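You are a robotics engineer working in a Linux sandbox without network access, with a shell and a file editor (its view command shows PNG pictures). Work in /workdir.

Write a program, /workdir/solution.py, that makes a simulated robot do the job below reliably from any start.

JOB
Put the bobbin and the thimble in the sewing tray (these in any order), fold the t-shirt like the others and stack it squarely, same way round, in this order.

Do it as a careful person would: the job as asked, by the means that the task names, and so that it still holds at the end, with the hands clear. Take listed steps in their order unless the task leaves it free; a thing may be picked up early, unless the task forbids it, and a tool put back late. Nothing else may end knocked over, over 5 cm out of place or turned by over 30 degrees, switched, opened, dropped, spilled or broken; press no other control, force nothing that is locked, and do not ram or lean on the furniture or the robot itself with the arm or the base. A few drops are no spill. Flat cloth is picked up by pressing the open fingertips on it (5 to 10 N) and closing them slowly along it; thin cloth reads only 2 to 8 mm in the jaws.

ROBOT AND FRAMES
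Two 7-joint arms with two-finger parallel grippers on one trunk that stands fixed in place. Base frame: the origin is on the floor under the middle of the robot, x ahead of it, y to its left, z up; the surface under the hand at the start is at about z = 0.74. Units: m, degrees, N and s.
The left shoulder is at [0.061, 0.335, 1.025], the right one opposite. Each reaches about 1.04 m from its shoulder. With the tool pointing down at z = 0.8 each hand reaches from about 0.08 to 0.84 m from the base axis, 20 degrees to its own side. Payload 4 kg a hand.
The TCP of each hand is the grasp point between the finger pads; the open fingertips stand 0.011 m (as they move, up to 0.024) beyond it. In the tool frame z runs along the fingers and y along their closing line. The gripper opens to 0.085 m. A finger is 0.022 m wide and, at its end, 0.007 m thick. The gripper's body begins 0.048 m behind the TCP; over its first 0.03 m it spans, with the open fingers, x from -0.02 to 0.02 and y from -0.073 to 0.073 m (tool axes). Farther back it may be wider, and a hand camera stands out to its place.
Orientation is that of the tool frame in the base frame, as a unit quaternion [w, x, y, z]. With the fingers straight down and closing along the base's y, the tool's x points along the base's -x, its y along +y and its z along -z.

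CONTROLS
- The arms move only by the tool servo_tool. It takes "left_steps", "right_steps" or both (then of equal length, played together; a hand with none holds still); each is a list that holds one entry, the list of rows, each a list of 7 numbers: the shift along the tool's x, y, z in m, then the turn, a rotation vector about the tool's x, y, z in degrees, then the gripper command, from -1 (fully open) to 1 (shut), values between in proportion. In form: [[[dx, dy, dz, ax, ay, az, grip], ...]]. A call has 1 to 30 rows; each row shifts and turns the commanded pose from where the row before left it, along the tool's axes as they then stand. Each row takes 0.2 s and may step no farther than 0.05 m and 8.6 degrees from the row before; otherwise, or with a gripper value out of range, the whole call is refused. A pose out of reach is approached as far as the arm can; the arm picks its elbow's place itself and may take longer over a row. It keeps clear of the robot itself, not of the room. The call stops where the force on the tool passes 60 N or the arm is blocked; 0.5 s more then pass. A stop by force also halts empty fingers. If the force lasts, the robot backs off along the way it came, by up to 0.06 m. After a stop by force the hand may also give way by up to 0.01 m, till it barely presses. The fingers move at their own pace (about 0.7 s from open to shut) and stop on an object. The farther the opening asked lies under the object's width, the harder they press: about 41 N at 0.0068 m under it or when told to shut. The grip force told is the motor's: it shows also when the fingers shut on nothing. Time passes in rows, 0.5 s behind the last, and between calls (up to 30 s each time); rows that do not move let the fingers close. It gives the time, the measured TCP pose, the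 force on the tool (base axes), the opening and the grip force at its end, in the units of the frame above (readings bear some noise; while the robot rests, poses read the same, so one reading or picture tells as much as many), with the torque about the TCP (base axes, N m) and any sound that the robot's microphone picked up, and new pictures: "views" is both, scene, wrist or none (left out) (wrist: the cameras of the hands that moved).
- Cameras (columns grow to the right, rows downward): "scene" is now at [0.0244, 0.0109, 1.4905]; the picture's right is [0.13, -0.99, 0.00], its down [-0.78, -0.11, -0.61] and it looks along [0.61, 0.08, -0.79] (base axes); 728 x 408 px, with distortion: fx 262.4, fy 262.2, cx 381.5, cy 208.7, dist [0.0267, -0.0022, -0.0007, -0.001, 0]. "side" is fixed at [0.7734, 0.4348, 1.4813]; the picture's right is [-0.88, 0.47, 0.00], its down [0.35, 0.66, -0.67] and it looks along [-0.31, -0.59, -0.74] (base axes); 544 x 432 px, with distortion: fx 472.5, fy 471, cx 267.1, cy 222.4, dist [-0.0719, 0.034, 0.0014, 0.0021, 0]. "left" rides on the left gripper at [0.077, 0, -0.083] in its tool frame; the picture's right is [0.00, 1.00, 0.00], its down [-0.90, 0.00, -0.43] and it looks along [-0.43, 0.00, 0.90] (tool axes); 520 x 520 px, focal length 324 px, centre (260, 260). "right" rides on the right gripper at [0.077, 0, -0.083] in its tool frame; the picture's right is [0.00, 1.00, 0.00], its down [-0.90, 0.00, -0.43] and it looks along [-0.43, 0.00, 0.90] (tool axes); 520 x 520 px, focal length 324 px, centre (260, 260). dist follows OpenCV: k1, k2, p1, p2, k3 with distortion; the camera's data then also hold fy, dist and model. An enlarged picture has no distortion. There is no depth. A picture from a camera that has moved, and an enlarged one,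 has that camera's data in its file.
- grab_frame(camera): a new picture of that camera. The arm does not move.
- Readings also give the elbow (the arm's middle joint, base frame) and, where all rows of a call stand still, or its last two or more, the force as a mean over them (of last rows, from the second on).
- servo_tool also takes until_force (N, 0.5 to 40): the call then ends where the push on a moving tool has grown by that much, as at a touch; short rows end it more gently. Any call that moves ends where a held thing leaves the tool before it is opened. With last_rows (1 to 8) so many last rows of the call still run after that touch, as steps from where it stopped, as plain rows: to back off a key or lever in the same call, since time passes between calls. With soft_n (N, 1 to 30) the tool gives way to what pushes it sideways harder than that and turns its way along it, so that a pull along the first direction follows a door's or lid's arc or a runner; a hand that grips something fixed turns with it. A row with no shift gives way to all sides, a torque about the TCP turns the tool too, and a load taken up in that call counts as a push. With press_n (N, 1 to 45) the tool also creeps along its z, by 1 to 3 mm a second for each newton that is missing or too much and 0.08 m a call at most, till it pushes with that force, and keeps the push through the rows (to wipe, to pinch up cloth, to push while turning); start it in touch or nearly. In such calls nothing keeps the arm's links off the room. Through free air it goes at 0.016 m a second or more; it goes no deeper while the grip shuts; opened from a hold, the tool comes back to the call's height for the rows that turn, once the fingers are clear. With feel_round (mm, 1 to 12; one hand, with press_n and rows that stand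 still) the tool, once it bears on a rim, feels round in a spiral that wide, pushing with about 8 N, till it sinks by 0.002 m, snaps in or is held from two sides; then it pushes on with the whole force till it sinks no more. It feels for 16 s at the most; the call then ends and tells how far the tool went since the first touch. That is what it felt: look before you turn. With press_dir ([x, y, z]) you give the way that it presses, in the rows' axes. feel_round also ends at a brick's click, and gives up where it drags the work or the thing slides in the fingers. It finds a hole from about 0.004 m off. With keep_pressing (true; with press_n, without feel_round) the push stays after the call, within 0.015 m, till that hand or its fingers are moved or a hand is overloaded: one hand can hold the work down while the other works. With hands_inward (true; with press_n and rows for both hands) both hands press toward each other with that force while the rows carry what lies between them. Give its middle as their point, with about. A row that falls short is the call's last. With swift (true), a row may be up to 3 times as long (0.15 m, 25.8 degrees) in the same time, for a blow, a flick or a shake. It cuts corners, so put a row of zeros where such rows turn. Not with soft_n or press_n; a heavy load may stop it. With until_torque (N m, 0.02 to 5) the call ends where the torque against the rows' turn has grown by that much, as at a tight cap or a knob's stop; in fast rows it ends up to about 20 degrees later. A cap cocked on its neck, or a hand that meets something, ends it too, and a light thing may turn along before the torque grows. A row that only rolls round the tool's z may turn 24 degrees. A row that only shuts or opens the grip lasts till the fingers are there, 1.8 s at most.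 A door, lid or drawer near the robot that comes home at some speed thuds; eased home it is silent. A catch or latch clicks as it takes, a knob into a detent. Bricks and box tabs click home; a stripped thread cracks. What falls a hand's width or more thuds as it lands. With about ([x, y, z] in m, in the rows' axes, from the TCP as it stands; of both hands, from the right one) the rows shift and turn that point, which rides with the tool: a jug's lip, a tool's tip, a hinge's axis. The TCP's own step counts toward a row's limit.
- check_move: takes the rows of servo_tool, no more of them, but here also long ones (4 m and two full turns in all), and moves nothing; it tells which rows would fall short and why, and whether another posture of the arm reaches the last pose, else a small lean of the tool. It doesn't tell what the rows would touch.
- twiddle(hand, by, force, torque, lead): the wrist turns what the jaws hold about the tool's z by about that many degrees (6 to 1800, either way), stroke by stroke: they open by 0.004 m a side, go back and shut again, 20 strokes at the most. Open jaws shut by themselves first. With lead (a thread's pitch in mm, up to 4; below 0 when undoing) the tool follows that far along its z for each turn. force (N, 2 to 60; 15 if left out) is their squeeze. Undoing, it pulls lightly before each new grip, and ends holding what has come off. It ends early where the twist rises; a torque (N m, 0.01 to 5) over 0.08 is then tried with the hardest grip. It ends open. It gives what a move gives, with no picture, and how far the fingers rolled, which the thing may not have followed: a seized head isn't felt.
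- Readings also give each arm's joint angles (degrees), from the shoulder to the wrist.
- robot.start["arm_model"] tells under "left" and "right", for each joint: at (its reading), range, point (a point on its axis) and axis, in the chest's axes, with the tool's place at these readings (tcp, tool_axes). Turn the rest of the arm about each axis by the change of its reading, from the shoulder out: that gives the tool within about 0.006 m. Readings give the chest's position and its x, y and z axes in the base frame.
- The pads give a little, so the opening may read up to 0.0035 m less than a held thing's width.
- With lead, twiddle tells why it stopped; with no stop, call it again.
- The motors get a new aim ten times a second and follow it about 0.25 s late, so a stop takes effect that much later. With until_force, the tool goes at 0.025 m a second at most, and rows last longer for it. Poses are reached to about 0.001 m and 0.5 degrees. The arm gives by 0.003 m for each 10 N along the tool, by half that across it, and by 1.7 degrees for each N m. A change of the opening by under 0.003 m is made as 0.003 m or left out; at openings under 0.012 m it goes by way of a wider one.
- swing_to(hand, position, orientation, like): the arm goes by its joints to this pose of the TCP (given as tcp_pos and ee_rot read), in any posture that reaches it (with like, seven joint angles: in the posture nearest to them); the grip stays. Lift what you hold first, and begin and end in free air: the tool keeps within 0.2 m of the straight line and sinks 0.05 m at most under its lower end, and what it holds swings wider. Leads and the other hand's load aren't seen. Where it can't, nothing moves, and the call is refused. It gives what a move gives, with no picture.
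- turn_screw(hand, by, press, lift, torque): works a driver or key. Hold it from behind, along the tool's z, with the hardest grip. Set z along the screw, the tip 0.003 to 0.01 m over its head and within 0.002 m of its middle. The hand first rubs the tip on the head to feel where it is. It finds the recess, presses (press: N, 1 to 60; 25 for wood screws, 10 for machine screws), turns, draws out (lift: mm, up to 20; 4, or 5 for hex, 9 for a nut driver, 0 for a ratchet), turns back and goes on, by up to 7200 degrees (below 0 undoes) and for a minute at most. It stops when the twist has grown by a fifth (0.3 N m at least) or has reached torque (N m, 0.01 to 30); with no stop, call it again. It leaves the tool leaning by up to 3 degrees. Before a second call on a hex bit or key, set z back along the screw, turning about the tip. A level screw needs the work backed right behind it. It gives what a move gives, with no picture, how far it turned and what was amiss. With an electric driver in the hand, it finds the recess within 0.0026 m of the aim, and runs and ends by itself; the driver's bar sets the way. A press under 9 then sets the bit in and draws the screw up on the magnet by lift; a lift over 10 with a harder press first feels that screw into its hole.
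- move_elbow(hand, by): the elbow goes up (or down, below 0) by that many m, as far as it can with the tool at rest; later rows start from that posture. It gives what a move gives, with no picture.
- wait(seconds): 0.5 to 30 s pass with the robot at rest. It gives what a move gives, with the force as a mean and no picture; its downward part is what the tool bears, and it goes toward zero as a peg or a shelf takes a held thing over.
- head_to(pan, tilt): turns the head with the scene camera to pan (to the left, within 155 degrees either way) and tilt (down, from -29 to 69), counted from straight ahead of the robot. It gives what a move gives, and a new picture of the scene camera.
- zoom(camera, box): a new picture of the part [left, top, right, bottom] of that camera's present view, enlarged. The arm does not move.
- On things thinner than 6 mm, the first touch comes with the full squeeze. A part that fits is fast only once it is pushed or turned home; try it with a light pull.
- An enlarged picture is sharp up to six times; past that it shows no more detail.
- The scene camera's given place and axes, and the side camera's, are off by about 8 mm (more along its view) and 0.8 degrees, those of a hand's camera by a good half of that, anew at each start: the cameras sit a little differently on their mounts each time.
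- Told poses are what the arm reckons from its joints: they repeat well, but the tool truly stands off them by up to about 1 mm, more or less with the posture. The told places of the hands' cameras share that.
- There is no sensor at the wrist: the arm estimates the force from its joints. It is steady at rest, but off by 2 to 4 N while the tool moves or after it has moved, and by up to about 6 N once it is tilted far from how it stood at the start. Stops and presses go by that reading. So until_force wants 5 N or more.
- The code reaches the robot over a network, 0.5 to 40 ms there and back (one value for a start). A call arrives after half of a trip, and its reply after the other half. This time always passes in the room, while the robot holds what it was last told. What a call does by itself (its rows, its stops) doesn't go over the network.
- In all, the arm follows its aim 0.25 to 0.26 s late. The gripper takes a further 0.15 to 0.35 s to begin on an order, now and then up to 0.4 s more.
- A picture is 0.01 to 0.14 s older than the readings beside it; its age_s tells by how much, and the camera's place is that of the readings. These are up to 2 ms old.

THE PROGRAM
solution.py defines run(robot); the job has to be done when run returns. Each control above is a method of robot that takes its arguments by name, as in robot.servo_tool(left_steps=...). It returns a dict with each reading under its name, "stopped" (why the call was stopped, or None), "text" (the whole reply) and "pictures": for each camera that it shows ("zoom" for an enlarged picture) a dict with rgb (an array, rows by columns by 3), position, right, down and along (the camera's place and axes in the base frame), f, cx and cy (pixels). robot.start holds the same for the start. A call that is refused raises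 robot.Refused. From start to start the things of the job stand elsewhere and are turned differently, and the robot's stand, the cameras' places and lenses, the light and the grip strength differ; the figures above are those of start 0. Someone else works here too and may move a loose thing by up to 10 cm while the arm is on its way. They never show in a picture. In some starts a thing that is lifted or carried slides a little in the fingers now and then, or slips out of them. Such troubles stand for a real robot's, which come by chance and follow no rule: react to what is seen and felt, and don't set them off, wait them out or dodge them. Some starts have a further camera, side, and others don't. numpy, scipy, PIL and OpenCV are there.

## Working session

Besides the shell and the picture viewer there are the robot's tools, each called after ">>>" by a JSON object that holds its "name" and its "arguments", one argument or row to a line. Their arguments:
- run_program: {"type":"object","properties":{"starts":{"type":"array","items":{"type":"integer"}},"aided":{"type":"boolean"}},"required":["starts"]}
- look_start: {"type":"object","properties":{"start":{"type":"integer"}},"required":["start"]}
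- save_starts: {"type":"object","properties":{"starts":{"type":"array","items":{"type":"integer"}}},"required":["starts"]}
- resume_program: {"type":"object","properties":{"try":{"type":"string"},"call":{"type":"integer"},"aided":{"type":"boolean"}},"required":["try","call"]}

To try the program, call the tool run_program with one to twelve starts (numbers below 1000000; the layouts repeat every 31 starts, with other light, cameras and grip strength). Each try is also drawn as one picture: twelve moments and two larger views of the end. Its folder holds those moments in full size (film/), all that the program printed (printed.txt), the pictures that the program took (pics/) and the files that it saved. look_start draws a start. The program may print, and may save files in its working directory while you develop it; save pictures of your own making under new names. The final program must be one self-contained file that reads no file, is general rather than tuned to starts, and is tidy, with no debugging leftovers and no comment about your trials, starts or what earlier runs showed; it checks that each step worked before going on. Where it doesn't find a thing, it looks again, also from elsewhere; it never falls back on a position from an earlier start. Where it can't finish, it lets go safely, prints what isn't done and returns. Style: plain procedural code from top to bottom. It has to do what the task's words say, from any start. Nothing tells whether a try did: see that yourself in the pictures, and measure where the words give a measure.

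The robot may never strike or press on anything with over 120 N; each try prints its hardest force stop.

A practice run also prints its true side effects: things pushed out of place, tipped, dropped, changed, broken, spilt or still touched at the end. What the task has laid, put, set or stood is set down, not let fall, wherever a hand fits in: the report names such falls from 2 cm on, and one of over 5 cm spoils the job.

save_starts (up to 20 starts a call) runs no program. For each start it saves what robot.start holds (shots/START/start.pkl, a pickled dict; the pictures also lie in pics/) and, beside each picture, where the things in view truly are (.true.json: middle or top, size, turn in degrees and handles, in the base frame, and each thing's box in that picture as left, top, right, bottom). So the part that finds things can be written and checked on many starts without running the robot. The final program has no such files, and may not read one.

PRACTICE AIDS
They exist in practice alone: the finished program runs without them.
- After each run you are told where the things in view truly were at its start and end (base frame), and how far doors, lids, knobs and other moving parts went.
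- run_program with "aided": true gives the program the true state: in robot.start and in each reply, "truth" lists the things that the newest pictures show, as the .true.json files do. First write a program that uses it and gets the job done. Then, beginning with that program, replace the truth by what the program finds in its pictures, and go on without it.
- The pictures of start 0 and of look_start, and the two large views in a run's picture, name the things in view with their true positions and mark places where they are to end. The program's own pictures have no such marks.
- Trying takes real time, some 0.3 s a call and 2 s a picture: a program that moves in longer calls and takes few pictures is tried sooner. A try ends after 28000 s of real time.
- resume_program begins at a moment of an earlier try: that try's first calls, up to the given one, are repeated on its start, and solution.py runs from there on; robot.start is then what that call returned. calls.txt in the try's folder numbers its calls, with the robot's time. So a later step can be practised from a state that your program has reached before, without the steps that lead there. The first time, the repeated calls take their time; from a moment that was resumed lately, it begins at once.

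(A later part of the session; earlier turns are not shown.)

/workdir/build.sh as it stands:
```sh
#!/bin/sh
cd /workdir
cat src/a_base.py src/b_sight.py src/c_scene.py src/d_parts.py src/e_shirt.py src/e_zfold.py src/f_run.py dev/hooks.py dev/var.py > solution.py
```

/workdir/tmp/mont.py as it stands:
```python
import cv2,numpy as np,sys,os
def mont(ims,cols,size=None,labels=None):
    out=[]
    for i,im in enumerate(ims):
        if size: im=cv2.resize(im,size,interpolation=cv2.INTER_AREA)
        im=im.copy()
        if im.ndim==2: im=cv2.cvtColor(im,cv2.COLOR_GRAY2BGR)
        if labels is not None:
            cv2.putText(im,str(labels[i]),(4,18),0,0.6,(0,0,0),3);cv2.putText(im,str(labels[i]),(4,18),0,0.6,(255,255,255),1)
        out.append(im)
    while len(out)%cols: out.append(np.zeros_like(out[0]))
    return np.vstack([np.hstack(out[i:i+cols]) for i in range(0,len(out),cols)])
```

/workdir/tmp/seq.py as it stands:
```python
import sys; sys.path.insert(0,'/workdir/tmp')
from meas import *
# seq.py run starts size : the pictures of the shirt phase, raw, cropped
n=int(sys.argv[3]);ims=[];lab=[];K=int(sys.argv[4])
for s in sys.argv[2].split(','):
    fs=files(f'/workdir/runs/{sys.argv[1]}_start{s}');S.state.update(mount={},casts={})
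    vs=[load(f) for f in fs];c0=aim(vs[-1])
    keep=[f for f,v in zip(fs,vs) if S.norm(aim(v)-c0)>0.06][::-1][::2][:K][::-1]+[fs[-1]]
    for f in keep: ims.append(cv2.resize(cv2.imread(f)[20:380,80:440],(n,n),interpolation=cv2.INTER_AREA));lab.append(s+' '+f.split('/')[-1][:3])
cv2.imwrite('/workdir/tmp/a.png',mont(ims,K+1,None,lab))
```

>>> {"name": "run_program", "arguments": {
  "starts": [962,968,969,970,971,972,973,974,976,977,978,979]
}}

```text
start 962: the program ran to its end; ended at 551 s after 196 calls; force stops 0; side effects: none; picture: runs/087_start962/film.png
truly, at the start (base frame, m): bobbin middle [0.41, -0.063, 0.759], turned 29.0 degrees; tee tray top [0.532, 0.14, 0.744], turned 0.0 degrees; thimble middle [0.453, -0.006, 0.751], turned -49.0 degrees; baby t-shirt middle [0.579, -0.047, 0.763], its own corners (two of the hem, then the upper outer ends) [[0.636, -0.095, 0.775], [0.484, -0.1, 0.742], [0.563, 0.049, 0.741], [0.655, -0.077, 0.767]], the middle of its top edge [0.647, -0.091, 0.742], 25% lying open; sewing tray middle [0.532, 0.14, 0.754], turned 0.0 degrees; reel divider middle [0.531, 0.29, 0.771], turned 0.0 degrees; reel divider middle [0.493, 0.29, 0.771], turned 0.0 degrees; end cheek middle [0.569, 0.275, 0.771], turned 0.0 degrees; end cheek middle [0.455, 0.275, 0.771], turned 0.0 degrees; reel divider middle [0.607, 0.29, 0.771], turned 0.0 degrees; reel divider middle [0.417, 0.29, 0.771], turned 0.0 degrees; upright holder middle [0.512, 0.29, 0.747], turned 0.0 degrees; folded baby t-shirt middle [0.507, -0.346, 0.77], turned -66.0 degrees; folded baby t-shirt middle [0.513, -0.334, 0.75], turned -69.0 degrees; rod knob middle [0.417, 0.475, 0.759], turned -180.0 degrees; dispenser board middle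 [0.581, 0.475, 0.75], turned -90.0 degrees
truly, at the end (base frame, m): bobbin middle [0.506, 0.139, 0.763], turned 74.0 degrees; tee tray top [0.532, 0.14, 0.744], turned 0.0 degrees; thimble middle [0.561, 0.139, 0.755], turned -3.0 degrees; baby t-shirt middle [0.505, -0.352, 0.793], its own corners (two of the hem, then the upper outer ends) [[0.553, -0.284, 0.782], [0.604, -0.369, 0.787], [0.491, -0.35, 0.8], [0.511, -0.363, 0.791]], the middle of its top edge [0.595, -0.322, 0.78], 29% lying open; guide bar middle [0.385, 0.475, 0.764], turned -180.0 degrees; rod knob middle [0.417, 0.475, 0.759], turned -180.0 degrees; reel rod middle [0.449, 0.478, 0.764], turned -180.0 degrees; folded baby t-shirt middle [0.507, -0.346, 0.77], turned -66.0 degrees; rod holder middle [0.417, 0.475, 0.752], turned -90.0 degrees; folded baby t-shirt middle [0.513, -0.334, 0.75], turned -69.0 degrees; reel divider middle [0.417, 0.29, 0.771], turned 0.0 degrees; end cheek middle [0.455, 0.275, 0.771], turned 0.0 degrees; reel divider middle [0.493, 0.29, 0.771], turned 0.0 degrees; reel divider middle [0.531, 0.29, 0.771], turned 0.0 degrees; dispenser board middle [0.581, 0.475, 0.75], turned -90.0 degrees; upright holder middle [0.512, 0.29, 0.747], turned 0.0 degrees

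start 968: the program ran to its end; ended at 497 s after 191 calls; force stops 0; side effects: none; picture: runs/087_start968/film.png
truly, at the start (base frame, m): bobbin middle [0.435, -0.225, 0.759], turned 47.0 degrees; tee tray top [0.582, 0.09, 0.744], turned 0.0 degrees; thimble middle [0.41, -0.076, 0.751], turned -172.0 degrees; baby t-shirt middle [0.593, -0.136, 0.763], its own corners (two of the hem, then the upper outer ends) [[0.627, -0.202, 0.775], [0.485, -0.148, 0.742], [0.614, -0.041, 0.741], [0.652, -0.193, 0.767]], the middle of its top edge [0.638, -0.203, 0.742], 25% lying open; reel divider middle [0.467, 0.24, 0.771], turned 0.0 degrees; end cheek middle [0.505, 0.225, 0.771], turned 0.0 degrees; folded baby t-shirt middle [0.556, -0.402, 0.77], turned -75.0 degrees; reel divider middle [0.543, 0.24, 0.771], turned 0.0 degrees; folded baby t-shirt middle [0.564, -0.391, 0.75], turned -77.0 degrees; reel divider middle [0.581, 0.24, 0.771], turned 0.0 degrees; sewing tray middle [0.582, 0.09, 0.754], turned 0.0 degrees; upright holder middle [0.562, 0.24, 0.747], turned 0.0 degrees; end cheek middle [0.619, 0.225, 0.771], turned 0.0 degrees; reel divider middle [0.657, 0.24, 0.771], turned 0.0 degrees; guide bar middle [0.436, 0.425, 0.764], turned -180.0 degrees; rod knob middle [0.467, 0.425, 0.759], turned -180.0 degrees
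truly, at the end (base frame, m): bobbin middle [0.555, 0.09, 0.763], turned 25.0 degrees; tee tray top [0.582, 0.09, 0.744], turned 0.0 degrees; thimble middle [0.609, 0.09, 0.755], turned -129.0 degrees; baby t-shirt middle [0.546, -0.405, 0.793], its own corners (two of the hem, then the upper outer ends) [[0.629, -0.327, 0.78], [0.609, -0.434, 0.787], [0.543, -0.399, 0.793], [0.573, -0.441, 0.793]], the middle of its top edge [0.637, -0.402, 0.782], 29% lying open; guide bar middle [0.436, 0.425, 0.764], turned -180.0 degrees; rod knob middle [0.467, 0.425, 0.759], turned -180.0 degrees; reel rod middle [0.5, 0.428, 0.764], turned -180.0 degrees; rod holder middle [0.467, 0.425, 0.752], turned -90.0 degrees; folded baby t-shirt middle [0.556, -0.402, 0.77], turned -75.0 degrees; folded baby t-shirt middle [0.564, -0.391, 0.75], turned -77.0 degrees; reel divider middle [0.467, 0.24, 0.771], turned 0.0 degrees; end cheek middle [0.505, 0.225, 0.771], turned 0.0 degrees; reel divider middle [0.543, 0.24, 0.771], turned 0.0 degrees; dispenser board middle [0.631, 0.425, 0.75], turned -90.0 degrees; reel divider middle [0.581, 0.24, 0.771], turned 0.0 degrees; upright holder middle [0.562, 0.24, 0.747], turned 0.0 degrees

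start 969: the program ran to its end; ended at 456 s after 180 calls; force stops 0; side effects: none; picture: runs/087_start969/film.png
truly, at the start (base frame, m): bobbin middle [0.555, -0.222, 0.759], turned -71.0 degrees; tee tray top [0.682, 0.04, 0.744], turned 0.0 degrees; thimble middle [0.674, -0.127, 0.751], turned -154.0 degrees; baby t-shirt middle [0.751, -0.216, 0.763], its own corners (two of the hem, then the upper outer ends) [[0.813, -0.256, 0.775], [0.663, -0.281, 0.742], [0.722, -0.123, 0.741], [0.83, -0.236, 0.767]], the middle of its top edge [0.823, -0.251, 0.742], 25% lying open; sewing tray middle [0.682, 0.04, 0.754], turned 0.0 degrees; end cheek middle [0.605, 0.175, 0.771], turned 0.0 degrees; reel divider middle [0.643, 0.19, 0.771], turned 0.0 degrees; reel divider middle [0.567, 0.19, 0.771], turned 0.0 degrees; reel divider middle [0.681, 0.19, 0.771], turned 0.0 degrees; end cheek middle [0.719, 0.175, 0.771], turned 0.0 degrees; upright holder middle [0.662, 0.19, 0.747], turned 0.0 degrees; reel divider middle [0.757, 0.19, 0.771], turned 0.0 degrees; rod knob middle [0.568, 0.375, 0.759], turned -180.0 degrees; guide bar middle [0.536, 0.375, 0.764], turned -180.0 degrees; folded baby t-shirt middle [0.698, -0.453, 0.77], turned -92.0 degrees; rod holder middle [0.567, 0.375, 0.752], turned -90.0 degrees
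truly, at the end (base frame, m): bobbin middle [0.657, 0.041, 0.763], turned -86.0 degrees; tee tray top [0.682, 0.04, 0.744], turned 0.0 degrees; thimble middle [0.709, 0.041, 0.755], turned -168.0 degrees; baby t-shirt middle [0.689, -0.451, 0.794], its own corners (two of the hem, then the upper outer ends) [[0.789, -0.412, 0.782], [0.755, -0.485, 0.783], [0.677, -0.443, 0.798], [0.708, -0.455, 0.793]], the middle of its top edge [0.774, -0.455, 0.788], 28% lying open; guide bar middle [0.536, 0.375, 0.764], turned -180.0 degrees; rod knob middle [0.568, 0.375, 0.759], turned -180.0 degrees; reel rod middle [0.6, 0.378, 0.764], turned -180.0 degrees; rod holder middle [0.567, 0.375, 0.752], turned -90.0 degrees; reel divider middle [0.567, 0.19, 0.771], turned 0.0 degrees; folded baby t-shirt middle [0.698, -0.453, 0.77], turned -92.0 degrees; folded baby t-shirt middle [0.706, -0.453, 0.75], turned -94.0 degrees; end cheek middle [0.605, 0.175, 0.771], turned 0.0 degrees

start 970: the program ran to its end; ended at 446 s after 186 calls; force stops 0; side effects: none; picture: runs/087_start970/film.png
truly, at the start (base frame, m): bobbin middle [0.456, 0.015, 0.759], turned -32.0 degrees; tee tray top [0.582, 0.14, 0.744], turned 0.0 degrees; thimble middle [0.543, -0.222, 0.751], turned -56.0 degrees; baby t-shirt middle [0.693, -0.075, 0.763], its own corners (two of the hem, then the upper outer ends) [[0.737, -0.134, 0.775], [0.589, -0.105, 0.742], [0.699, 0.022, 0.741], [0.76, -0.122, 0.767]], the middle of its top edge [0.749, -0.134, 0.742], 25% lying open; folded baby t-shirt middle [0.617, -0.397, 0.77], turned -88.0 degrees; folded baby t-shirt middle [0.625, -0.393, 0.75], turned -91.0 degrees; sewing tray middle [0.582, 0.14, 0.754], turned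 0.0 degrees; end cheek middle [0.505, 0.275, 0.771], turned 0.0 degrees; reel divider middle [0.543, 0.29, 0.771], turned 0.0 degrees; reel divider middle [0.467, 0.29, 0.771], turned 0.0 degrees; reel divider middle [0.581, 0.29, 0.771], turned 0.0 degrees; end cheek middle [0.619, 0.275, 0.771], turned 0.0 degrees; upright holder middle [0.562, 0.29, 0.747], turned 0.0 degrees; reel divider middle [0.657, 0.29, 0.771], turned 0.0 degrees; rod knob middle [0.468, 0.475, 0.759], turned -180.0 degrees; guide bar middle [0.436, 0.475, 0.764], turned -180.0 degrees
truly, at the end (base frame, m): bobbin middle [0.558, 0.14, 0.763], turned 13.0 degrees; tee tray top [0.582, 0.14, 0.744], turned 0.0 degrees; thimble middle [0.609, 0.14, 0.755], turned -72.0 degrees; baby t-shirt middle [0.604, -0.394, 0.795], its own corners (two of the hem, then the upper outer ends) [[0.684, -0.353, 0.786], [0.662, -0.43, 0.787], [0.595, -0.38, 0.802], [0.632, -0.393, 0.785]], the middle of its top edge [0.698, -0.394, 0.782], 27% lying open; guide bar middle [0.436, 0.475, 0.764], turned -180.0 degrees; rod knob middle [0.468, 0.475, 0.759], turned -180.0 degrees; reel rod middle [0.5, 0.478, 0.764], turned -180.0 degrees; rod holder middle [0.467, 0.475, 0.752], turned -90.0 degrees; reel divider middle [0.467, 0.29, 0.771], turned 0.0 degrees; end cheek middle [0.505, 0.275, 0.771], turned 0.0 degrees; folded baby t-shirt middle [0.617, -0.397, 0.77], turned -88.0 degrees; reel divider middle [0.543, 0.29, 0.771], turned 0.0 degrees; folded baby t-shirt middle [0.625, -0.393, 0.75], turned -91.0 degrees; reel divider middle [0.581, 0.29, 0.771], turned 0.0 degrees; upright holder middle [0.562, 0.29, 0.747], turned 0.0 degrees; dispenser board middle [0.631, 0.475, 0.75], turned -90.0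 degrees

start 971: the program ran to its end; ended at 467 s after 199 calls; force stops 0; side effects: none; picture: runs/087_start971/film.png
truly, at the start (base frame, m): bobbin middle [0.403, -0.148, 0.759], turned 141.0 degrees; tee tray top [0.528, -0.16, 0.744], turned 96.0 degrees; thimble middle [0.466, -0.418, 0.751], turned 80.0 degrees; baby t-shirt middle [0.596, -0.386, 0.763], its own corners (two of the hem, then the upper outer ends) [[0.665, -0.413, 0.775], [0.522, -0.465, 0.742], [0.551, -0.299, 0.741], [0.678, -0.391, 0.767]], the middle of its top edge [0.674, -0.407, 0.742], 25% lying open; reel divider middle [0.543, 0.04, 0.771], turned 0.0 degrees; end cheek middle [0.505, 0.025, 0.771], turned 0.0 degrees; reel divider middle [0.581, 0.04, 0.771], turned 0.0 degrees; end cheek middle [0.619, 0.025, 0.771], turned 0.0 degrees; reel divider middle [0.467, 0.04, 0.771], turned 0.0 degrees; upright holder middle [0.562, 0.04, 0.747], turned 0.0 degrees; reel divider middle [0.657, 0.04, 0.771], turned 0.0 degrees; sewing tray middle [0.528, -0.16, 0.754], turned 96.0 degrees; folded baby t-shirt middle [0.65, -0.601, 0.77], turned -56.0 degrees; rod knob middle [0.468, 0.225, 0.759], turned -180.0 degrees; guide bar middle [0.436, 0.225, 0.764], turned -180.0 degrees; folded baby t-shirt middle [0.653, -0.594, 0.75], turned -59.0 degrees
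truly, at the end (base frame, m): bobbin middle [0.526, -0.133, 0.763], turned -152.0 degrees; tee tray top [0.528, -0.16, 0.744], turned 96.0 degrees; thimble middle [0.531, -0.186, 0.753], turned -100.0 degrees; baby t-shirt middle [0.635, -0.609, 0.792], its own corners (two of the hem, then the upper outer ends) [[0.682, -0.562, 0.782], [0.724, -0.604, 0.79], [0.627, -0.595, 0.802], [0.66, -0.597, 0.796]], the middle of its top edge [0.715, -0.57, 0.782], 31% lying open; reel rod middle [0.5, 0.228, 0.764], turned -180.0 degrees; guide bar middle [0.436, 0.225, 0.764], turned -180.0 degrees; rod knob middle [0.468, 0.225, 0.759], turned -180.0 degrees; rod holder middle [0.467, 0.225, 0.752], turned -90.0 degrees; folded baby t-shirt middle [0.65, -0.601, 0.77], turned -56.0 degrees; folded baby t-shirt middle [0.653, -0.594, 0.75], turned -59.0 degrees; sewing tray middle [0.528, -0.16, 0.754], turned 96.0 degrees; dispenser board middle [0.631, 0.225, 0.75], turned -90.0 degrees

start 972: the program ran to its end; ended at 521 s after 194 calls; force stops 0; side effects: none; picture: runs/087_start972/film.png
truly, at the start (base frame, m): bobbin middle [0.382, -0.12, 0.759], turned -58.0 degrees; tee tray top [0.532, 0.14, 0.744], turned 0.0 degrees; thimble middle [0.388, 0.051, 0.751], turned 49.0 degrees; baby t-shirt middle [0.539, -0.112, 0.763], its own corners (two of the hem, then the upper outer ends) [[0.592, -0.163, 0.775], [0.441, -0.158, 0.742], [0.529, -0.015, 0.741], [0.613, -0.147, 0.767]], the middle of its top edge [0.603, -0.161, 0.742], 25% lying open; sewing tray middle [0.532, 0.14, 0.754], turned 0.0 degrees; reel divider middle [0.531, 0.29, 0.771], turned 0.0 degrees; reel divider middle [0.493, 0.29, 0.771], turned 0.0 degrees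; end cheek middle [0.569, 0.275, 0.771], turned 0.0 degrees; end cheek middle [0.455, 0.275, 0.771], turned 0.0 degrees; reel divider middle [0.607, 0.29, 0.771], turned 0.0 degrees; reel divider middle [0.417, 0.29, 0.771], turned 0.0 degrees; upright holder middle [0.512, 0.29, 0.747], turned 0.0 degrees; folded baby t-shirt middle [0.573, -0.334, 0.77], turned -117.0 degrees; folded baby t-shirt middle [0.581, -0.336, 0.75], turned -120.0 degrees; rod knob middle [0.418, 0.475, 0.759], turned -180.0 degrees; dispenser board middle [0.581, 0.475, 0.75], turned -90.0 degrees
truly, at the end (base frame, m): bobbin middle [0.505, 0.142, 0.763], turned 0.0 degrees; tee tray top [0.532, 0.14, 0.744], turned 0.0 degrees; thimble middle [0.559, 0.141, 0.755], turned 94.0 degrees; baby t-shirt middle [0.561, -0.326, 0.793], its own corners (two of the hem, then the upper outer ends) [[0.641, -0.356, 0.785], [0.631, -0.398, 0.794], [0.564, -0.313, 0.804], [0.549, -0.316, 0.785]], the middle of its top edge [0.634, -0.377, 0.791], 29% lying open; guide bar middle [0.386, 0.475, 0.764], turned -180.0 degrees; rod knob middle [0.418, 0.475, 0.759], turned -180.0 degrees; reel rod middle [0.45, 0.478, 0.764], turned -180.0 degrees; rod holder middle [0.417, 0.475, 0.752], turned -90.0 degrees; reel divider middle [0.417, 0.29, 0.771], turned 0.0 degrees; folded baby t-shirt middle [0.573, -0.334, 0.77], turned -117.0 degrees; end cheek middle [0.455, 0.275, 0.771], turned 0.0 degrees; reel divider middle [0.493, 0.29, 0.771], turned 0.0 degrees; folded baby t-shirt middle [0.581, -0.336, 0.75], turned -120.0 degrees; reel divider middle [0.531, 0.29, 0.771], turned 0.0 degrees; dispenser board middle [0.581, 0.475, 0.75], turned -90.0 degrees; upright holder middle [0.512, 0.29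, 0.747], turned 0.0 degrees

start 973: the program ran to its end; ended at 496 s after 190 calls; force stops 0; side effects: none; picture: runs/087_start973/film.png
truly, at the start (base frame, m): bobbin middle [0.572, -0.124, 0.759], turned 1.0 degrees; tee tray top [0.632, 0.04, 0.744], turned 0.0 degrees; thimble middle [0.449, -0.119, 0.751], turned -21.0 degrees; baby t-shirt middle [0.654, -0.223, 0.763], its own corners (two of the hem, then the upper outer ends) [[0.716, -0.263, 0.775], [0.567, -0.288, 0.742], [0.625, -0.13, 0.741], [0.733, -0.243, 0.767]], the middle of its top edge [0.726, -0.258, 0.742], 24% lying open; reel divider middle [0.517, 0.19, 0.771], turned 0.0 degrees; end cheek middle [0.555, 0.175, 0.771], turned 0.0 degrees; reel divider middle [0.593, 0.19, 0.771], turned 0.0 degrees; folded baby t-shirt middle [0.633, -0.424, 0.77], turned -107.0 degrees; sewing tray middle [0.632, 0.04, 0.754], turned 0.0 degrees; reel divider middle [0.631, 0.19, 0.771], turned 0.0 degrees; upright holder middle [0.612, 0.19, 0.747], turned 0.0 degrees; folded baby t-shirt middle [0.641, -0.431, 0.75], turned -109.0 degrees; end cheek middle [0.669, 0.175, 0.771], turned 0.0 degrees; reel divider middle [0.707, 0.19, 0.771], turned 0.0 degrees; guide bar middle [0.486, 0.375, 0.764], turned -180.0 degrees; rod knob middle [0.517, 0.375, 0.759], turned -180.0 degrees
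truly, at the end (base frame, m): bobbin middle [0.606, 0.041, 0.763], turned -13.0 degrees; tee tray top [0.632, 0.04, 0.744], turned 0.0 degrees; thimble middle [0.662, 0.041, 0.755], turned 10.0 degrees; baby t-shirt middle [0.627, -0.425, 0.795], its own corners (two of the hem, then the upper outer ends) [[0.737, -0.401, 0.784], [0.706, -0.481, 0.794], [0.627, -0.408, 0.808], [0.648, -0.466, 0.791]], the middle of its top edge [0.71, -0.442, 0.804], 26% lying open; guide bar middle [0.486, 0.375, 0.764], turned -180.0 degrees; rod knob middle [0.517, 0.375, 0.759], turned -180.0 degrees; reel rod middle [0.55, 0.378, 0.764], turned -180.0 degrees; rod holder middle [0.517, 0.375, 0.752], turned -90.0 degrees; folded baby t-shirt middle [0.633, -0.424, 0.77], turned -107.0 degrees; folded baby t-shirt middle [0.641, -0.431, 0.75], turned -109.0 degrees; reel divider middle [0.517, 0.19, 0.771], turned 0.0 degrees; end cheek middle [0.555, 0.175, 0.771], turned 0.0 degrees; dispenser board middle [0.681, 0.375, 0.75], turned -90.0 degrees; reel divider middle [0.593, 0.19, 0.771], turned 0.0 degrees

start 974: the program ran to its end; ended at 476 s after 186 calls; force stops 0; side effects: none; picture: runs/087_start974/film.png
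truly, at the start (base frame, m): bobbin middle [0.259, -0.183, 0.759], turned 163.0 degrees; tee tray top [0.296, 0.017, 0.744], turned 178.0 degrees; thimble middle [0.34, -0.127, 0.751], turned -50.0 degrees; baby t-shirt middle [0.516, -0.136, 0.763], its own corners (two of the hem, then the upper outer ends) [[0.565, -0.191, 0.775], [0.414, -0.172, 0.742], [0.515, -0.038, 0.741], [0.587, -0.177, 0.767]], the middle of its top edge [0.576, -0.19, 0.742], 25% lying open; folded baby t-shirt middle [0.48, -0.372, 0.77], turned -73.0 degrees; folded baby t-shirt middle [0.487, -0.36, 0.75], turned -75.0 degrees; sewing tray middle [0.296, 0.017, 0.754], turned 178.0 degrees; end cheek middle [0.469, 0.275, 0.771], turned 0.0 degrees; reel divider middle [0.431, 0.29, 0.771], turned 0.0 degrees; reel divider middle [0.507, 0.29, 0.771], turned 0.0 degrees; reel divider middle [0.393, 0.29, 0.771], turned 0.0 degrees; end cheek middle [0.355, 0.275, 0.771], turned 0.0 degrees; upright holder middle [0.412, 0.29, 0.747], turned 0.0 degrees; reel divider middle [0.317, 0.29, 0.771], turned 0.0 degrees
truly, at the end (base frame, m): bobbin middle [0.269, 0.017, 0.763], turned 118.0 degrees; tee tray top [0.296, 0.018, 0.744], turned 178.0 degrees; thimble middle [0.323, 0.015, 0.755], turned -82.0 degrees; baby t-shirt middle [0.468, -0.381, 0.793], its own corners (two of the hem, then the upper outer ends) [[0.534, -0.322, 0.783], [0.548, -0.394, 0.789], [0.458, -0.37, 0.797], [0.485, -0.403, 0.79]], the middle of its top edge [0.557, -0.368, 0.782], 28% lying open; folded baby t-shirt middle [0.48, -0.372, 0.77], turned -73.0 degrees; reel rod middle [0.349, 0.478, 0.764], turned -180.0 degrees; rod knob middle [0.317, 0.475, 0.759], turned -180.0 degrees; guide bar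 middle [0.285, 0.475, 0.764], turned -180.0 degrees; rod holder middle [0.317, 0.475, 0.752], turned -90.0 degrees; folded baby t-shirt middle [0.487, -0.36, 0.75], turned -75.0 degrees; dispenser board middle [0.481, 0.475, 0.75], turned -90.0 degrees; reel divider middle [0.393, 0.29, 0.771], turned 0.0 degrees; reel divider middle [0.431, 0.29, 0.771], turned 0.0 degrees; end cheek middle [0.355, 0.275, 0.771], turned 0.0 degrees; reel divider middle [0.317, 0.29, 0.771], turned 0.0 degrees; end cheek middle [0.469, 0.275, 0.771], turned 0.0 degrees

start 976: the program ran to its end; ended at 450 s after 186 calls; force stops 0; side effects: none; picture: runs/087_start976/film.png
truly, at the start (base frame, m): bobbin middle [0.532, -0.147, 0.759], turned 87.0 degrees; tee tray top [0.493, 0.007, 0.744], turned 69.0 degrees; thimble middle [0.569, -0.195, 0.751], turned 176.0 degrees; baby t-shirt middle [0.654, -0.212, 0.763], its own corners (two of the hem, then the upper outer ends) [[0.703, -0.268, 0.775], [0.552, -0.25, 0.742], [0.651, -0.115, 0.741], [0.724, -0.253, 0.767]], the middle of its top edge [0.714, -0.266, 0.742], 25% lying open; end cheek middle [0.555, 0.175, 0.771], turned 0.0 degrees; reel divider middle [0.517, 0.19, 0.771], turned 0.0 degrees; reel divider middle [0.593, 0.19, 0.771], turned 0.0 degrees; reel divider middle [0.631, 0.19, 0.771], turned 0.0 degrees; upright holder middle [0.612, 0.19, 0.747], turned 0.0 degrees; end cheek middle [0.669, 0.175, 0.771], turned 0.0 degrees; sewing tray middle [0.493, 0.007, 0.754], turned 69.0 degrees; reel divider middle [0.707, 0.19, 0.771], turned 0.0 degrees; guide bar middle [0.486, 0.375, 0.764], turned -180.0 degrees; rod knob middle [0.517, 0.375, 0.759], turned -180.0 degrees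; rod holder middle [0.517, 0.375, 0.752], turned -90.0 degrees; reel rod middle [0.55, 0.378, 0.764], turned -180.0 degrees
truly, at the end (base frame, m): bobbin middle [0.485, -0.02, 0.763], turned 156.0 degrees; tee tray top [0.493, 0.007, 0.744], turned 69.0 degrees; thimble middle [0.505, 0.031, 0.755], turned 85.0 degrees; baby t-shirt middle [0.775, -0.472, 0.795], its own corners (two of the hem, then the upper outer ends) [[0.846, -0.443, 0.782], [0.822, -0.492, 0.782], [0.794, -0.448, 0.808], [0.829, -0.474, 0.79]], the middle of its top edge [0.848, -0.487, 0.774], 28% lying open; guide bar middle [0.486, 0.375, 0.764], turned -180.0 degrees; rod knob middle [0.517, 0.375, 0.759], turned -180.0 degrees; reel rod middle [0.55, 0.378, 0.764], turned -180.0 degrees; rod holder middle [0.517, 0.375, 0.752], turned -90.0 degrees; reel divider middle [0.517, 0.19, 0.771], turned 0.0 degrees; end cheek middle [0.555, 0.175, 0.771], turned 0.0 degrees; dispenser board middle [0.681, 0.375, 0.75], turned -90.0 degrees; reel divider middle [0.593, 0.19, 0.771], turned 0.0 degrees

start 977: the program ran to its end; ended at 447 s after 183 calls; force stops 0; side effects: none; picture: runs/087_start977/film.png
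truly, at the start (base frame, m): bobbin middle [0.514, -0.158, 0.759], turned -38.0 degrees; tee tray top [0.582, -0.01, 0.744], turned 0.0 degrees; thimble middle [0.401, -0.143, 0.751], turned -120.0 degrees; baby t-shirt middle [0.677, -0.275, 0.763], its own corners (two of the hem, then the upper outer ends) [[0.743, -0.309, 0.775], [0.596, -0.347, 0.742], [0.64, -0.185, 0.741], [0.758, -0.288, 0.767]], the middle of its top edge [0.752, -0.304, 0.742], 25% lying open; folded baby t-shirt middle [0.544, -0.496, 0.77], turned -64.0 degrees; reel divider middle [0.543, 0.14, 0.771], turned 0.0 degrees; end cheek middle [0.505, 0.125, 0.771], turned 0.0 degrees; reel divider middle [0.581, 0.14, 0.771], turned 0.0 degrees; reel divider middle [0.467, 0.14, 0.771], turned 0.0 degrees; folded baby t-shirt middle [0.55, -0.484, 0.75], turned -67.0 degrees; end cheek middle [0.619, 0.125, 0.771], turned 0.0 degrees; upright holder middle [0.562, 0.14, 0.747], turned 0.0 degrees; reel divider middle [0.657, 0.14, 0.771], turned 0.0 degrees; sewing tray middle [0.582, -0.01, 0.754], turned 0.0 degrees; rod knob middle [0.468, 0.325, 0.759], turned -180.0 degrees; guide bar middle [0.436, 0.325, 0.764], turned -180.0 degrees
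truly, at the end (base frame, m): bobbin middle [0.557, -0.009, 0.763], turned -54.0 degrees; tee tray top [0.582, -0.01, 0.744], turned 0.0 degrees; thimble middle [0.609, -0.01, 0.755], turned -150.0 degrees; baby t-shirt middle [0.52, -0.507, 0.792], its own corners (two of the hem, then the upper outer ends) [[0.558, -0.436, 0.782], [0.608, -0.514, 0.782], [0.504, -0.491, 0.796], [0.528, -0.529, 0.785]], the middle of its top edge [0.608, -0.47, 0.782], 31% lying open; guide bar middle [0.436, 0.325, 0.764], turned -180.0 degrees; reel rod middle [0.5, 0.328, 0.764], turned -180.0 degrees; rod knob middle [0.468, 0.325, 0.759], turned -180.0 degrees; folded baby t-shirt middle [0.544, -0.496, 0.77], turned -64.0 degrees; rod holder middle [0.467, 0.325, 0.752], turned -90.0 degrees; folded baby t-shirt middle [0.55, -0.484, 0.75], turned -67.0 degrees; dispenser board middle [0.631, 0.325, 0.75], turned -90.0 degrees; reel divider middle [0.467, 0.14, 0.771], turned 0.0 degrees; end cheek middle [0.505, 0.125, 0.771], turned 0.0 degrees; reel divider middle [0.543, 0.14, 0.771], turned 0.0 degrees

start 978: the program ran to its end; ended at 448 s after 184 calls; force stops 0; side effects: none; picture: runs/087_start978/film.png
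truly, at the start (base frame, m): bobbin middle [0.43, 0.023, 0.759], turned -110.0 degrees; tee tray top [0.532, 0.14, 0.744], turned 0.0 degrees; thimble middle [0.346, -0.013, 0.751], turned 47.0 degrees; baby t-shirt middle [0.558, -0.14, 0.763], its own corners (two of the hem, then the upper outer ends) [[0.61, -0.192, 0.775], [0.458, -0.184, 0.742], [0.55, -0.043, 0.741], [0.631, -0.177, 0.767]], the middle of its top edge [0.621, -0.19, 0.742], 25% lying open; reel divider middle [0.417, 0.29, 0.771], turned 0.0 degrees; end cheek middle [0.455, 0.275, 0.771], turned 0.0 degrees; reel divider middle [0.493, 0.29, 0.771], turned 0.0 degrees; reel divider middle [0.531, 0.29, 0.771], turned 0.0 degrees; sewing tray middle [0.532, 0.14, 0.754], turned 0.0 degrees; end cheek middle [0.569, 0.275, 0.771], turned 0.0 degrees; upright holder middle [0.512, 0.29, 0.747], turned 0.0 degrees; reel divider middle [0.607, 0.29, 0.771], turned 0.0 degrees; folded baby t-shirt middle [0.654, -0.332, 0.77], turned -62.0 degrees; guide bar middle [0.385, 0.475, 0.764], turned -180.0 degrees; folded baby t-shirt middle [0.659, -0.321, 0.75], turned -65.0 degrees; rod knob middle [0.417, 0.475, 0.759], turned -180.0 degrees
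truly, at the end (base frame, m): bobbin middle [0.506, 0.139, 0.763], turned -81.0 degrees; tee tray top [0.532, 0.14, 0.744], turned 0.0 degrees; thimble middle [0.559, 0.14, 0.755], turned 92.0 degrees; baby t-shirt middle [0.64, -0.34, 0.795], its own corners (two of the hem, then the upper outer ends) [[0.701, -0.28, 0.784], [0.706, -0.34, 0.785], [0.633, -0.324, 0.804], [0.654, -0.35, 0.791]], the middle of its top edge [0.729, -0.316, 0.782], 27% lying open; guide bar middle [0.385, 0.475, 0.764], turned -180.0 degrees; rod knob middle [0.417, 0.475, 0.759], turned -180.0 degrees; reel rod middle [0.449, 0.478, 0.764], turned -180.0 degrees; rod holder middle [0.417, 0.475, 0.752], turned -90.0 degrees; reel divider middle [0.417, 0.29, 0.771], turned 0.0 degrees; end cheek middle [0.455, 0.275, 0.771], turned 0.0 degrees; reel divider middle [0.493, 0.29, 0.771], turned 0.0 degrees; reel divider middle [0.531, 0.29, 0.771], turned 0.0 degrees; dispenser board middle [0.581, 0.475, 0.75], turned -90.0 degrees; upright holder middle [0.512, 0.29, 0.747], turned 0.0 degrees; end cheek middle [0.569, 0.275, 0.771], turned 0.0 degrees; folded baby t-shirt middle [0.654, -0.332, 0.77], turned -62.0 degrees

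start 979: the program ran to its end; ended at 561 s after 203 calls; force stops 0; side effects: none; picture: runs/087_start979/film.png
truly, at the start (base frame, m): bobbin middle [0.451, -0.216, 0.759], turned -38.0 degrees; tee tray top [0.46, 0.06, 0.744], turned -146.0 degrees; thimble middle [0.482, -0.108, 0.751], turned 141.0 degrees; baby t-shirt middle [0.607, -0.162, 0.763], its own corners (two of the hem, then the upper outer ends) [[0.668, -0.203, 0.775], [0.518, -0.225, 0.742], [0.58, -0.069, 0.741], [0.685, -0.184, 0.767]], the middle of its top edge [0.679, -0.199, 0.742], 25% lying open; folded baby t-shirt middle [0.544, -0.389, 0.77], turned -100.0 degrees; folded baby t-shirt middle [0.553, -0.394, 0.75], turned -103.0 degrees; sewing tray middle [0.46, 0.06, 0.754], turned -146.0 degrees; end cheek middle [0.455, 0.225, 0.771], turned 0.0 degrees; reel divider middle [0.417, 0.24, 0.771], turned 0.0 degrees; reel divider middle [0.493, 0.24, 0.771], turned 0.0 degrees; reel divider middle [0.531, 0.24, 0.771], turned 0.0 degrees; end cheek middle [0.569, 0.225, 0.771], turned 0.0 degrees; upright holder middle [0.512, 0.24, 0.747], turned 0.0 degrees; reel divider middle [0.607, 0.24, 0.771], turned 0.0 degrees; rod knob middle [0.417, 0.425, 0.759], turned -180.0 degrees; guide bar middle [0.386, 0.425, 0.764], turned -180.0 degrees
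truly, at the end (base frame, m): bobbin middle [0.438, 0.044, 0.763], turned -19.0 degrees; tee tray top [0.46, 0.06, 0.744], turned -146.0 degrees; thimble middle [0.484, 0.074, 0.755], turned 143.0 degrees; baby t-shirt middle [0.526, -0.388, 0.793], its own corners (two of the hem, then the upper outer ends) [[0.619, -0.394, 0.786], [0.594, -0.455, 0.786], [0.516, -0.369, 0.792], [0.513, -0.429, 0.79]], the middle of its top edge [0.609, -0.418, 0.79], 27% lying open; guide bar middle [0.386, 0.425, 0.764], turned -180.0 degrees; rod knob middle [0.417, 0.425, 0.759], turned -180.0 degrees; reel rod middle [0.45, 0.428, 0.764], turned -180.0 degrees; rod holder middle [0.417, 0.425, 0.752], turned -90.0 degrees; folded baby t-shirt middle [0.544, -0.389, 0.77], turned -100.0 degrees; folded baby t-shirt middle [0.553, -0.394, 0.75], turned -103.0 degrees; reel divider middle [0.417, 0.24, 0.771], turned 0.0 degrees; end cheek middle [0.455, 0.225, 0.771], turned 0.0 degrees; dispenser board middle [0.581, 0.425, 0.75], turned -90.0 degrees; reel divider middle [0.493, 0.24, 0.771], turned 0.0 degrees; reel divider middle [0.531, 0.24, 0.771], turned 0.0 degrees; upright holder middle [0.512, 0.24, 0.747], turned 0.0 degrees
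```

```bash
cd /workdir; python3 tmp/meas.py 087 all 330 4; cat runs/087_*/printed.txt | sort | uniq -c
```

```text
962 pile [165. 158.] beyond left,right,fold,collar mm [ 2.  7.  5. 23.] turn -2 size [178. 160.]
968 pile [164. 159.] beyond left,right,fold,collar mm [ 4. 11. 19. 21.] turn -14 size [176. 162.]
969 pile [164. 157.] beyond left,right,fold,collar mm [ 3.  9.  9. 19.] turn 1 size [165. 164.]
970 pile [163. 157.] beyond left,right,fold,collar mm [-1. -1. 11. 17.] turn -3 size [173. 147.]
971 pile [164. 158.] beyond left,right,fold,collar mm [15.  7. 24. 10.] turn 1 size [171. 170.]
972 pile [161. 158.] beyond left,right,fold,collar mm [ 2.  5. 12. 12.] turn 3 size [166. 160.]
973 pile [164. 157.] beyond left,right,fold,collar mm [ 4. -0.  2. 18.] turn 0 size [167. 144.]
974 pile [164. 157.] beyond left,right,fold,collar mm [-3. 15. 14. 13.] turn -5 size [172. 160.]
976 pile [164. 157.] beyond left,right,fold,collar mm [ 2.  7. -2. 35.] turn -1 size [183. 159.]
977 pile [164. 159.] beyond left,right,fold,collar mm [ 8. 10. 25.  6.] turn 4 size [175. 168.]
978 pile [164. 158.] beyond left,right,fold,collar mm [-2.  6. 19. 14.] turn -5 size [176. 150.]
979 pile [165. 157.] beyond left,right,fold,collar mm [ 0. 10. 18. 10.] turn -4 size [173. 158.]
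```

View /workdir/tmp/a.png

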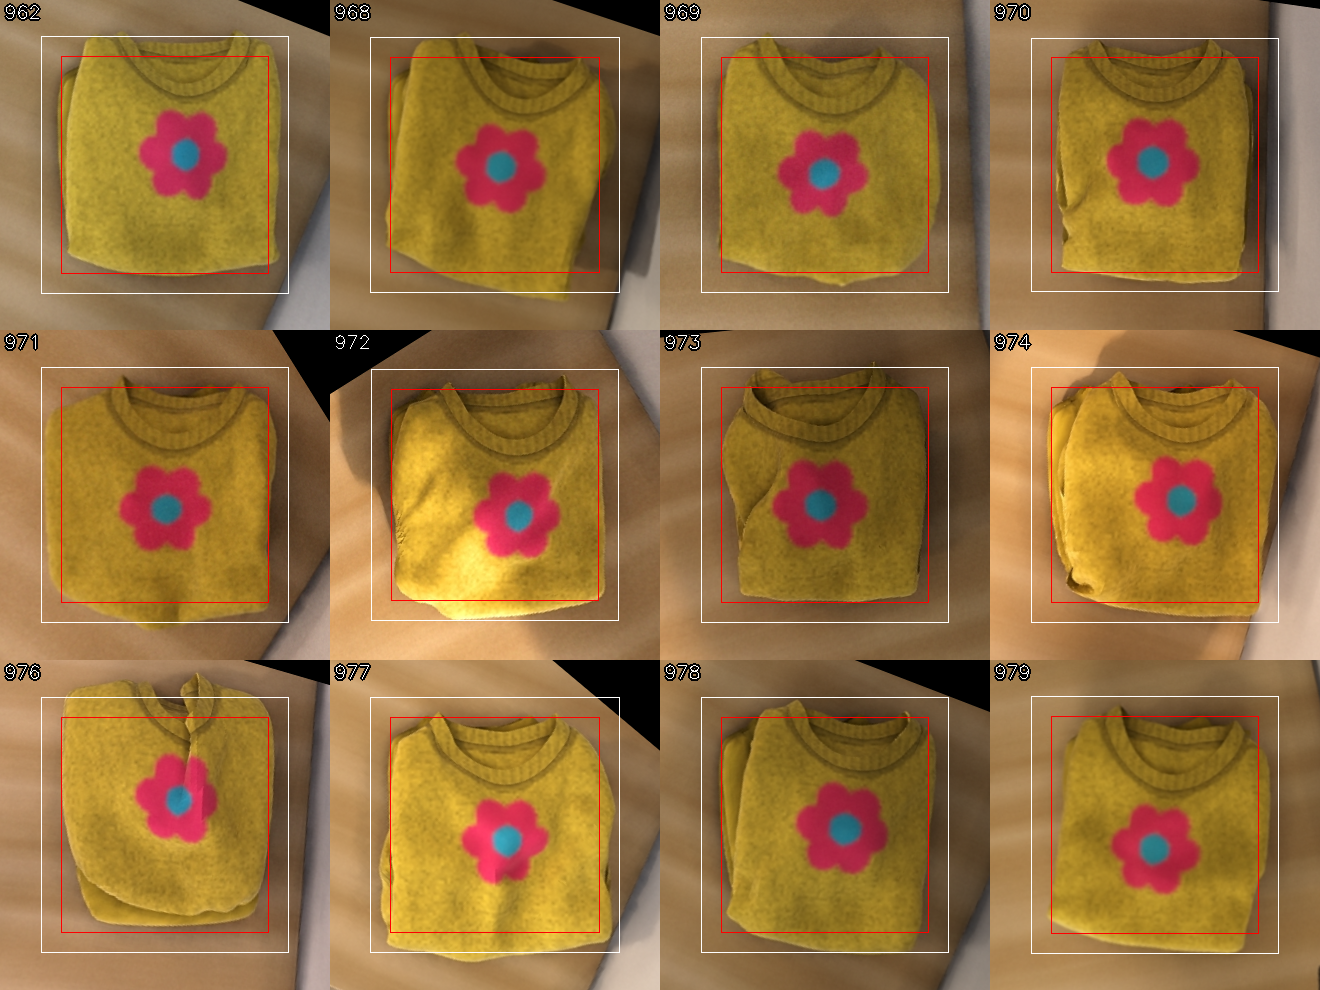

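```bash
cd /workdir; python3 tmp/seq.py 087 976,977,971 230 6; cp tmp/a.png tmp/b.png; python3 tmp/meas.py 087 971,977,976 330 6 ref >/dev/null
```

```text
(no output)
```

View /workdir/tmp/b.png

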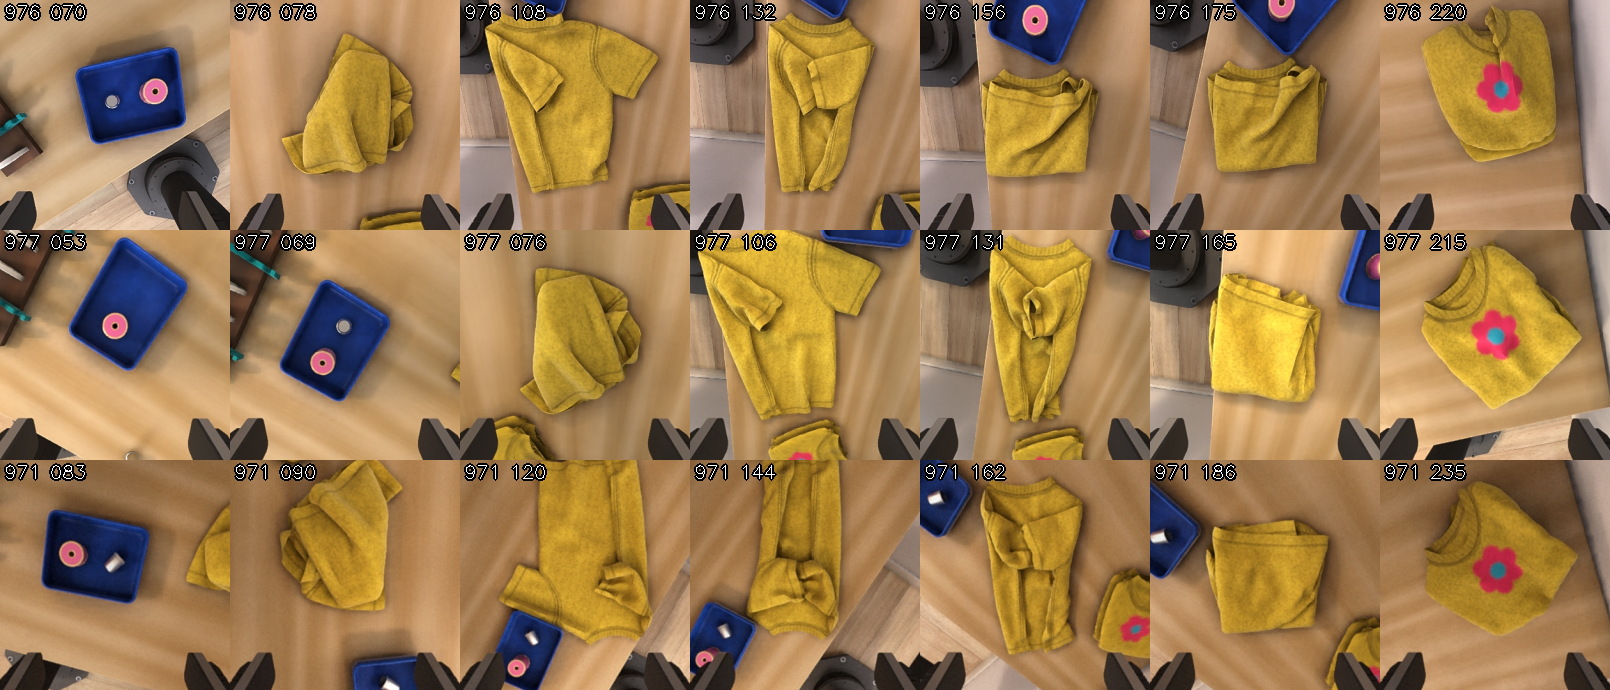

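View /workdir/runs/087_start976/film.png

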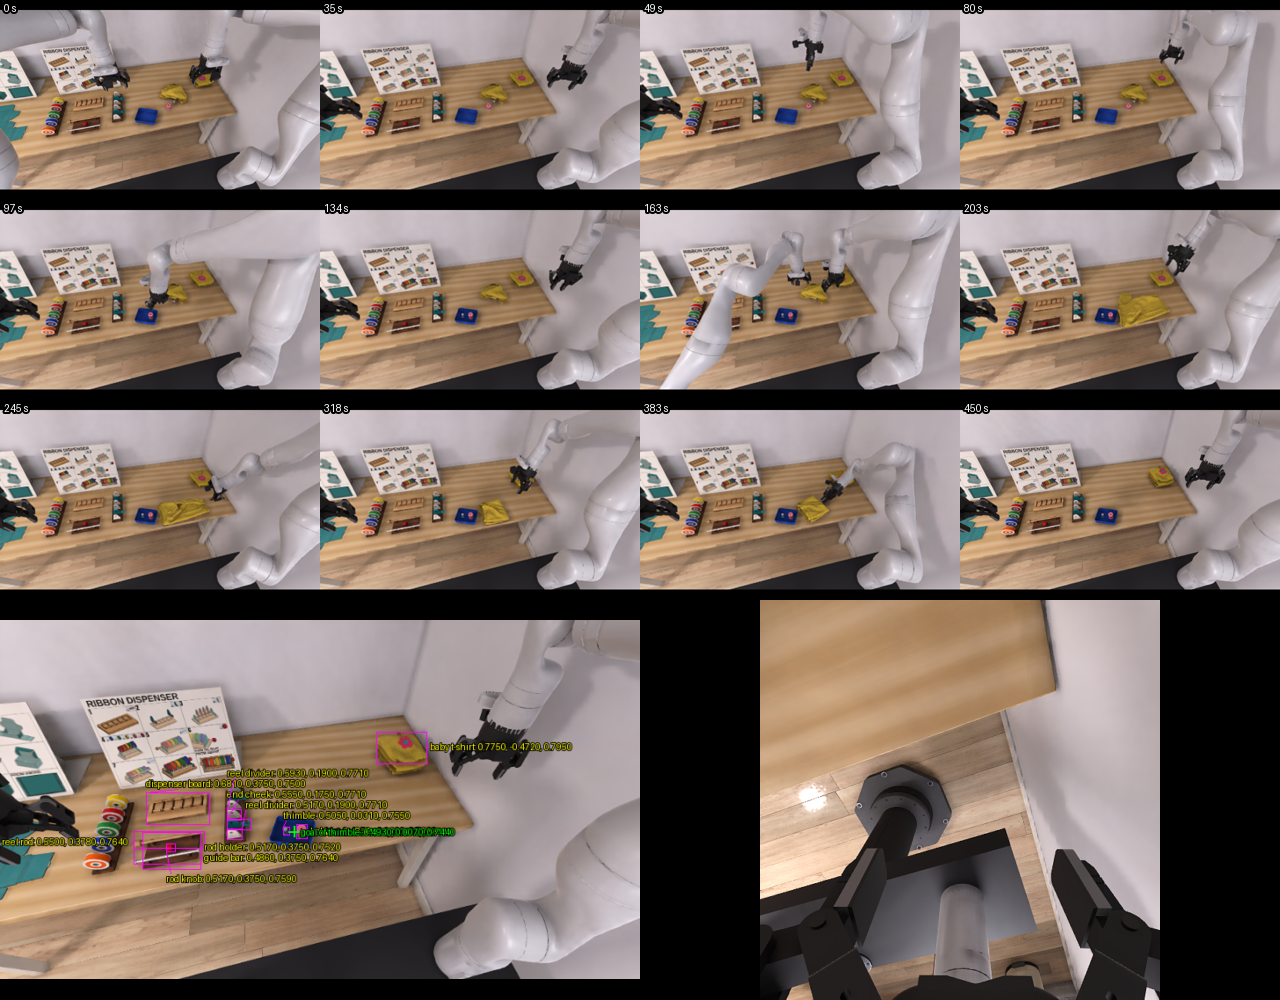

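```bash
cd /workdir; cat tmp/dry2.py | head -70; cat src/f_run.py; ls runs | grep -E "start(14|45|76|107|789|820|882|634|727|758)$"; ls shots | tr '\n' ' '
```

```text
import sys;ARGS=sys.argv[1:];sys.argv=sys.argv[:1]
exec(open('/workdir/tmp/dry.py').read())
for n in ARGS:
    print('=====',n);n=int(n);world(n);state.clear();robot=Fake(n);begin(robot);trace_begin(robot);state['middle']=find_work(0);find_table(0);state['doubt']=0.005;state['tray']=W['tray'];state['pile']=W['pile'];map_clutter(0);choose_rests()
    state['eye']='right';lie=choose_lies()[0];W['lie']=lie;p=W['poly']=SHIRT.copy();p[:,0]=np.clip(p[:,0],-0.078,0.078);W['shape']=placed(p,*lie)
    try:
        stack(robot,*fold_hem(robot,lie,ccw(W['shape'])));trace_end(0)
    except GiveUp as e: print('GIVEUP',e)


# ---------------------------------------------------------------- the job

def stand_clear(robot):
    """Sets down what a hand still holds, and takes both hands to their rests."""
    for hand in HANDS:
        if state["grip"][hand] > 0.9:
            if opening(hand) > HOLDING:
                touch_down(robot, hand, raised(here(hand), TABLE_Z + 0.01 - here(hand)[2]), 0.01, 6)
            let_go(robot, [hand], width=opening(hand) + 0.02)
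    if "rest" in state:
        travel(robot, {})


def run(robot):
    begin(robot)
    trace_begin(robot)  #D
    to_do = ["put the bobbin and the thimble in the tray", "fold the t-shirt", "stack it squarely"]
    try:
        views = survey(robot)
        if T("stop", 0) == 1: return  #D
        state["heap"] = find_heap(views)
        if not T("noparts", 0):  #D
         put_parts_in_tray(robot, views)
        to_do.pop(0)
        lie, outline = spread_shirt(robot)
        outline = fold_sides(robot, lie, outline)
        if T("stop", 0) == 3: raise GiveUp("stop")  #D
        lie, length, outline = fold_hem(robot, lie, outline)
        to_do.pop(0)
        follow_pile(robot)
        stack(robot, lie, length, outline)
        smooth(robot)
        trace_end(robot)  #D
        check_stack(robot)
    except (GiveUp, robot.Refused) as reason:
        print("Stopped, as %s. Not done: %s." % (reason, "; ".join(to_do)))
        trace("GIVEUP", reason)  #D
    except Exception: trace(traceback.format_exc()); print("EXC")  #D
    try:
        stand_clear(robot)
    except (GiveUp, robot.Refused) as reason:
        print("The hands are not back at rest, as %s." % reason)
003_start14
028_start14
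061_start727
0 1 10 1000 1001 1002 1003 1004 1005 1006 1007 1008 1009 1010 1011 1012 1013 1014 1015 1016 1017 1018 11 117 12 13 14 148 15 16 17 179 18 19 2 20 21 210 22 23 24 241 25 26 27 272 28 29 3 30 303 334 365 4 5 55 6 646 7 700 701 702 703 704 705 706 707 708 709 710 711 712 713 714 715 716 717 718 8 806 807 810 811 813 815 816 837 838 841 842 847 86 9 950 
```

```bash
cd /workdir; ./build.sh; cp solution.py tmp/sol_dry.py; (time timeout 170 python3 tmp/dry2.py 14) 2>&1 | cut -c1-260 | grep -v "^[0-9]* *\(left\|right\) (" | tail -40; cp tmp/sol_087.py solution.py
```

```text
===== 14
table (np.float64(45.152044020746864), np.float64(0.48781572321892075), np.float64(-0.48808332962314305))
0 TUNE {}
0 route first 3318 {'left': 1, 'right': 1} real 7 None
0 worst (arms -0.2@3 l.clutter -2.0@7 r.J6 -3.2@8 r.reach -13.0@8 r.table -2.9@8)
0 goal 7391 ([0.458 0.474] 83.15) None
0 goal 7101 ([0.48  0.463] 75.15) None
0 goal 7176 ([0.585 0.443] 91.15) None
0 goal 8488 ([0.578 0.46 ] 99.15) None
0 route hem 3318 {'left': 1, 'right': 1} real 45 (235.2 315.2)
0 worst (arms -0.2@3 l.clutter -2.0@7 r.J6 -3.2@8 r.reach -13.0@8 r.table -2.9@8)
GIVEUP the work is out of the arms' safe reach

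real	0m46.442s
user	0m46.417s
sys	0m0.280s
```

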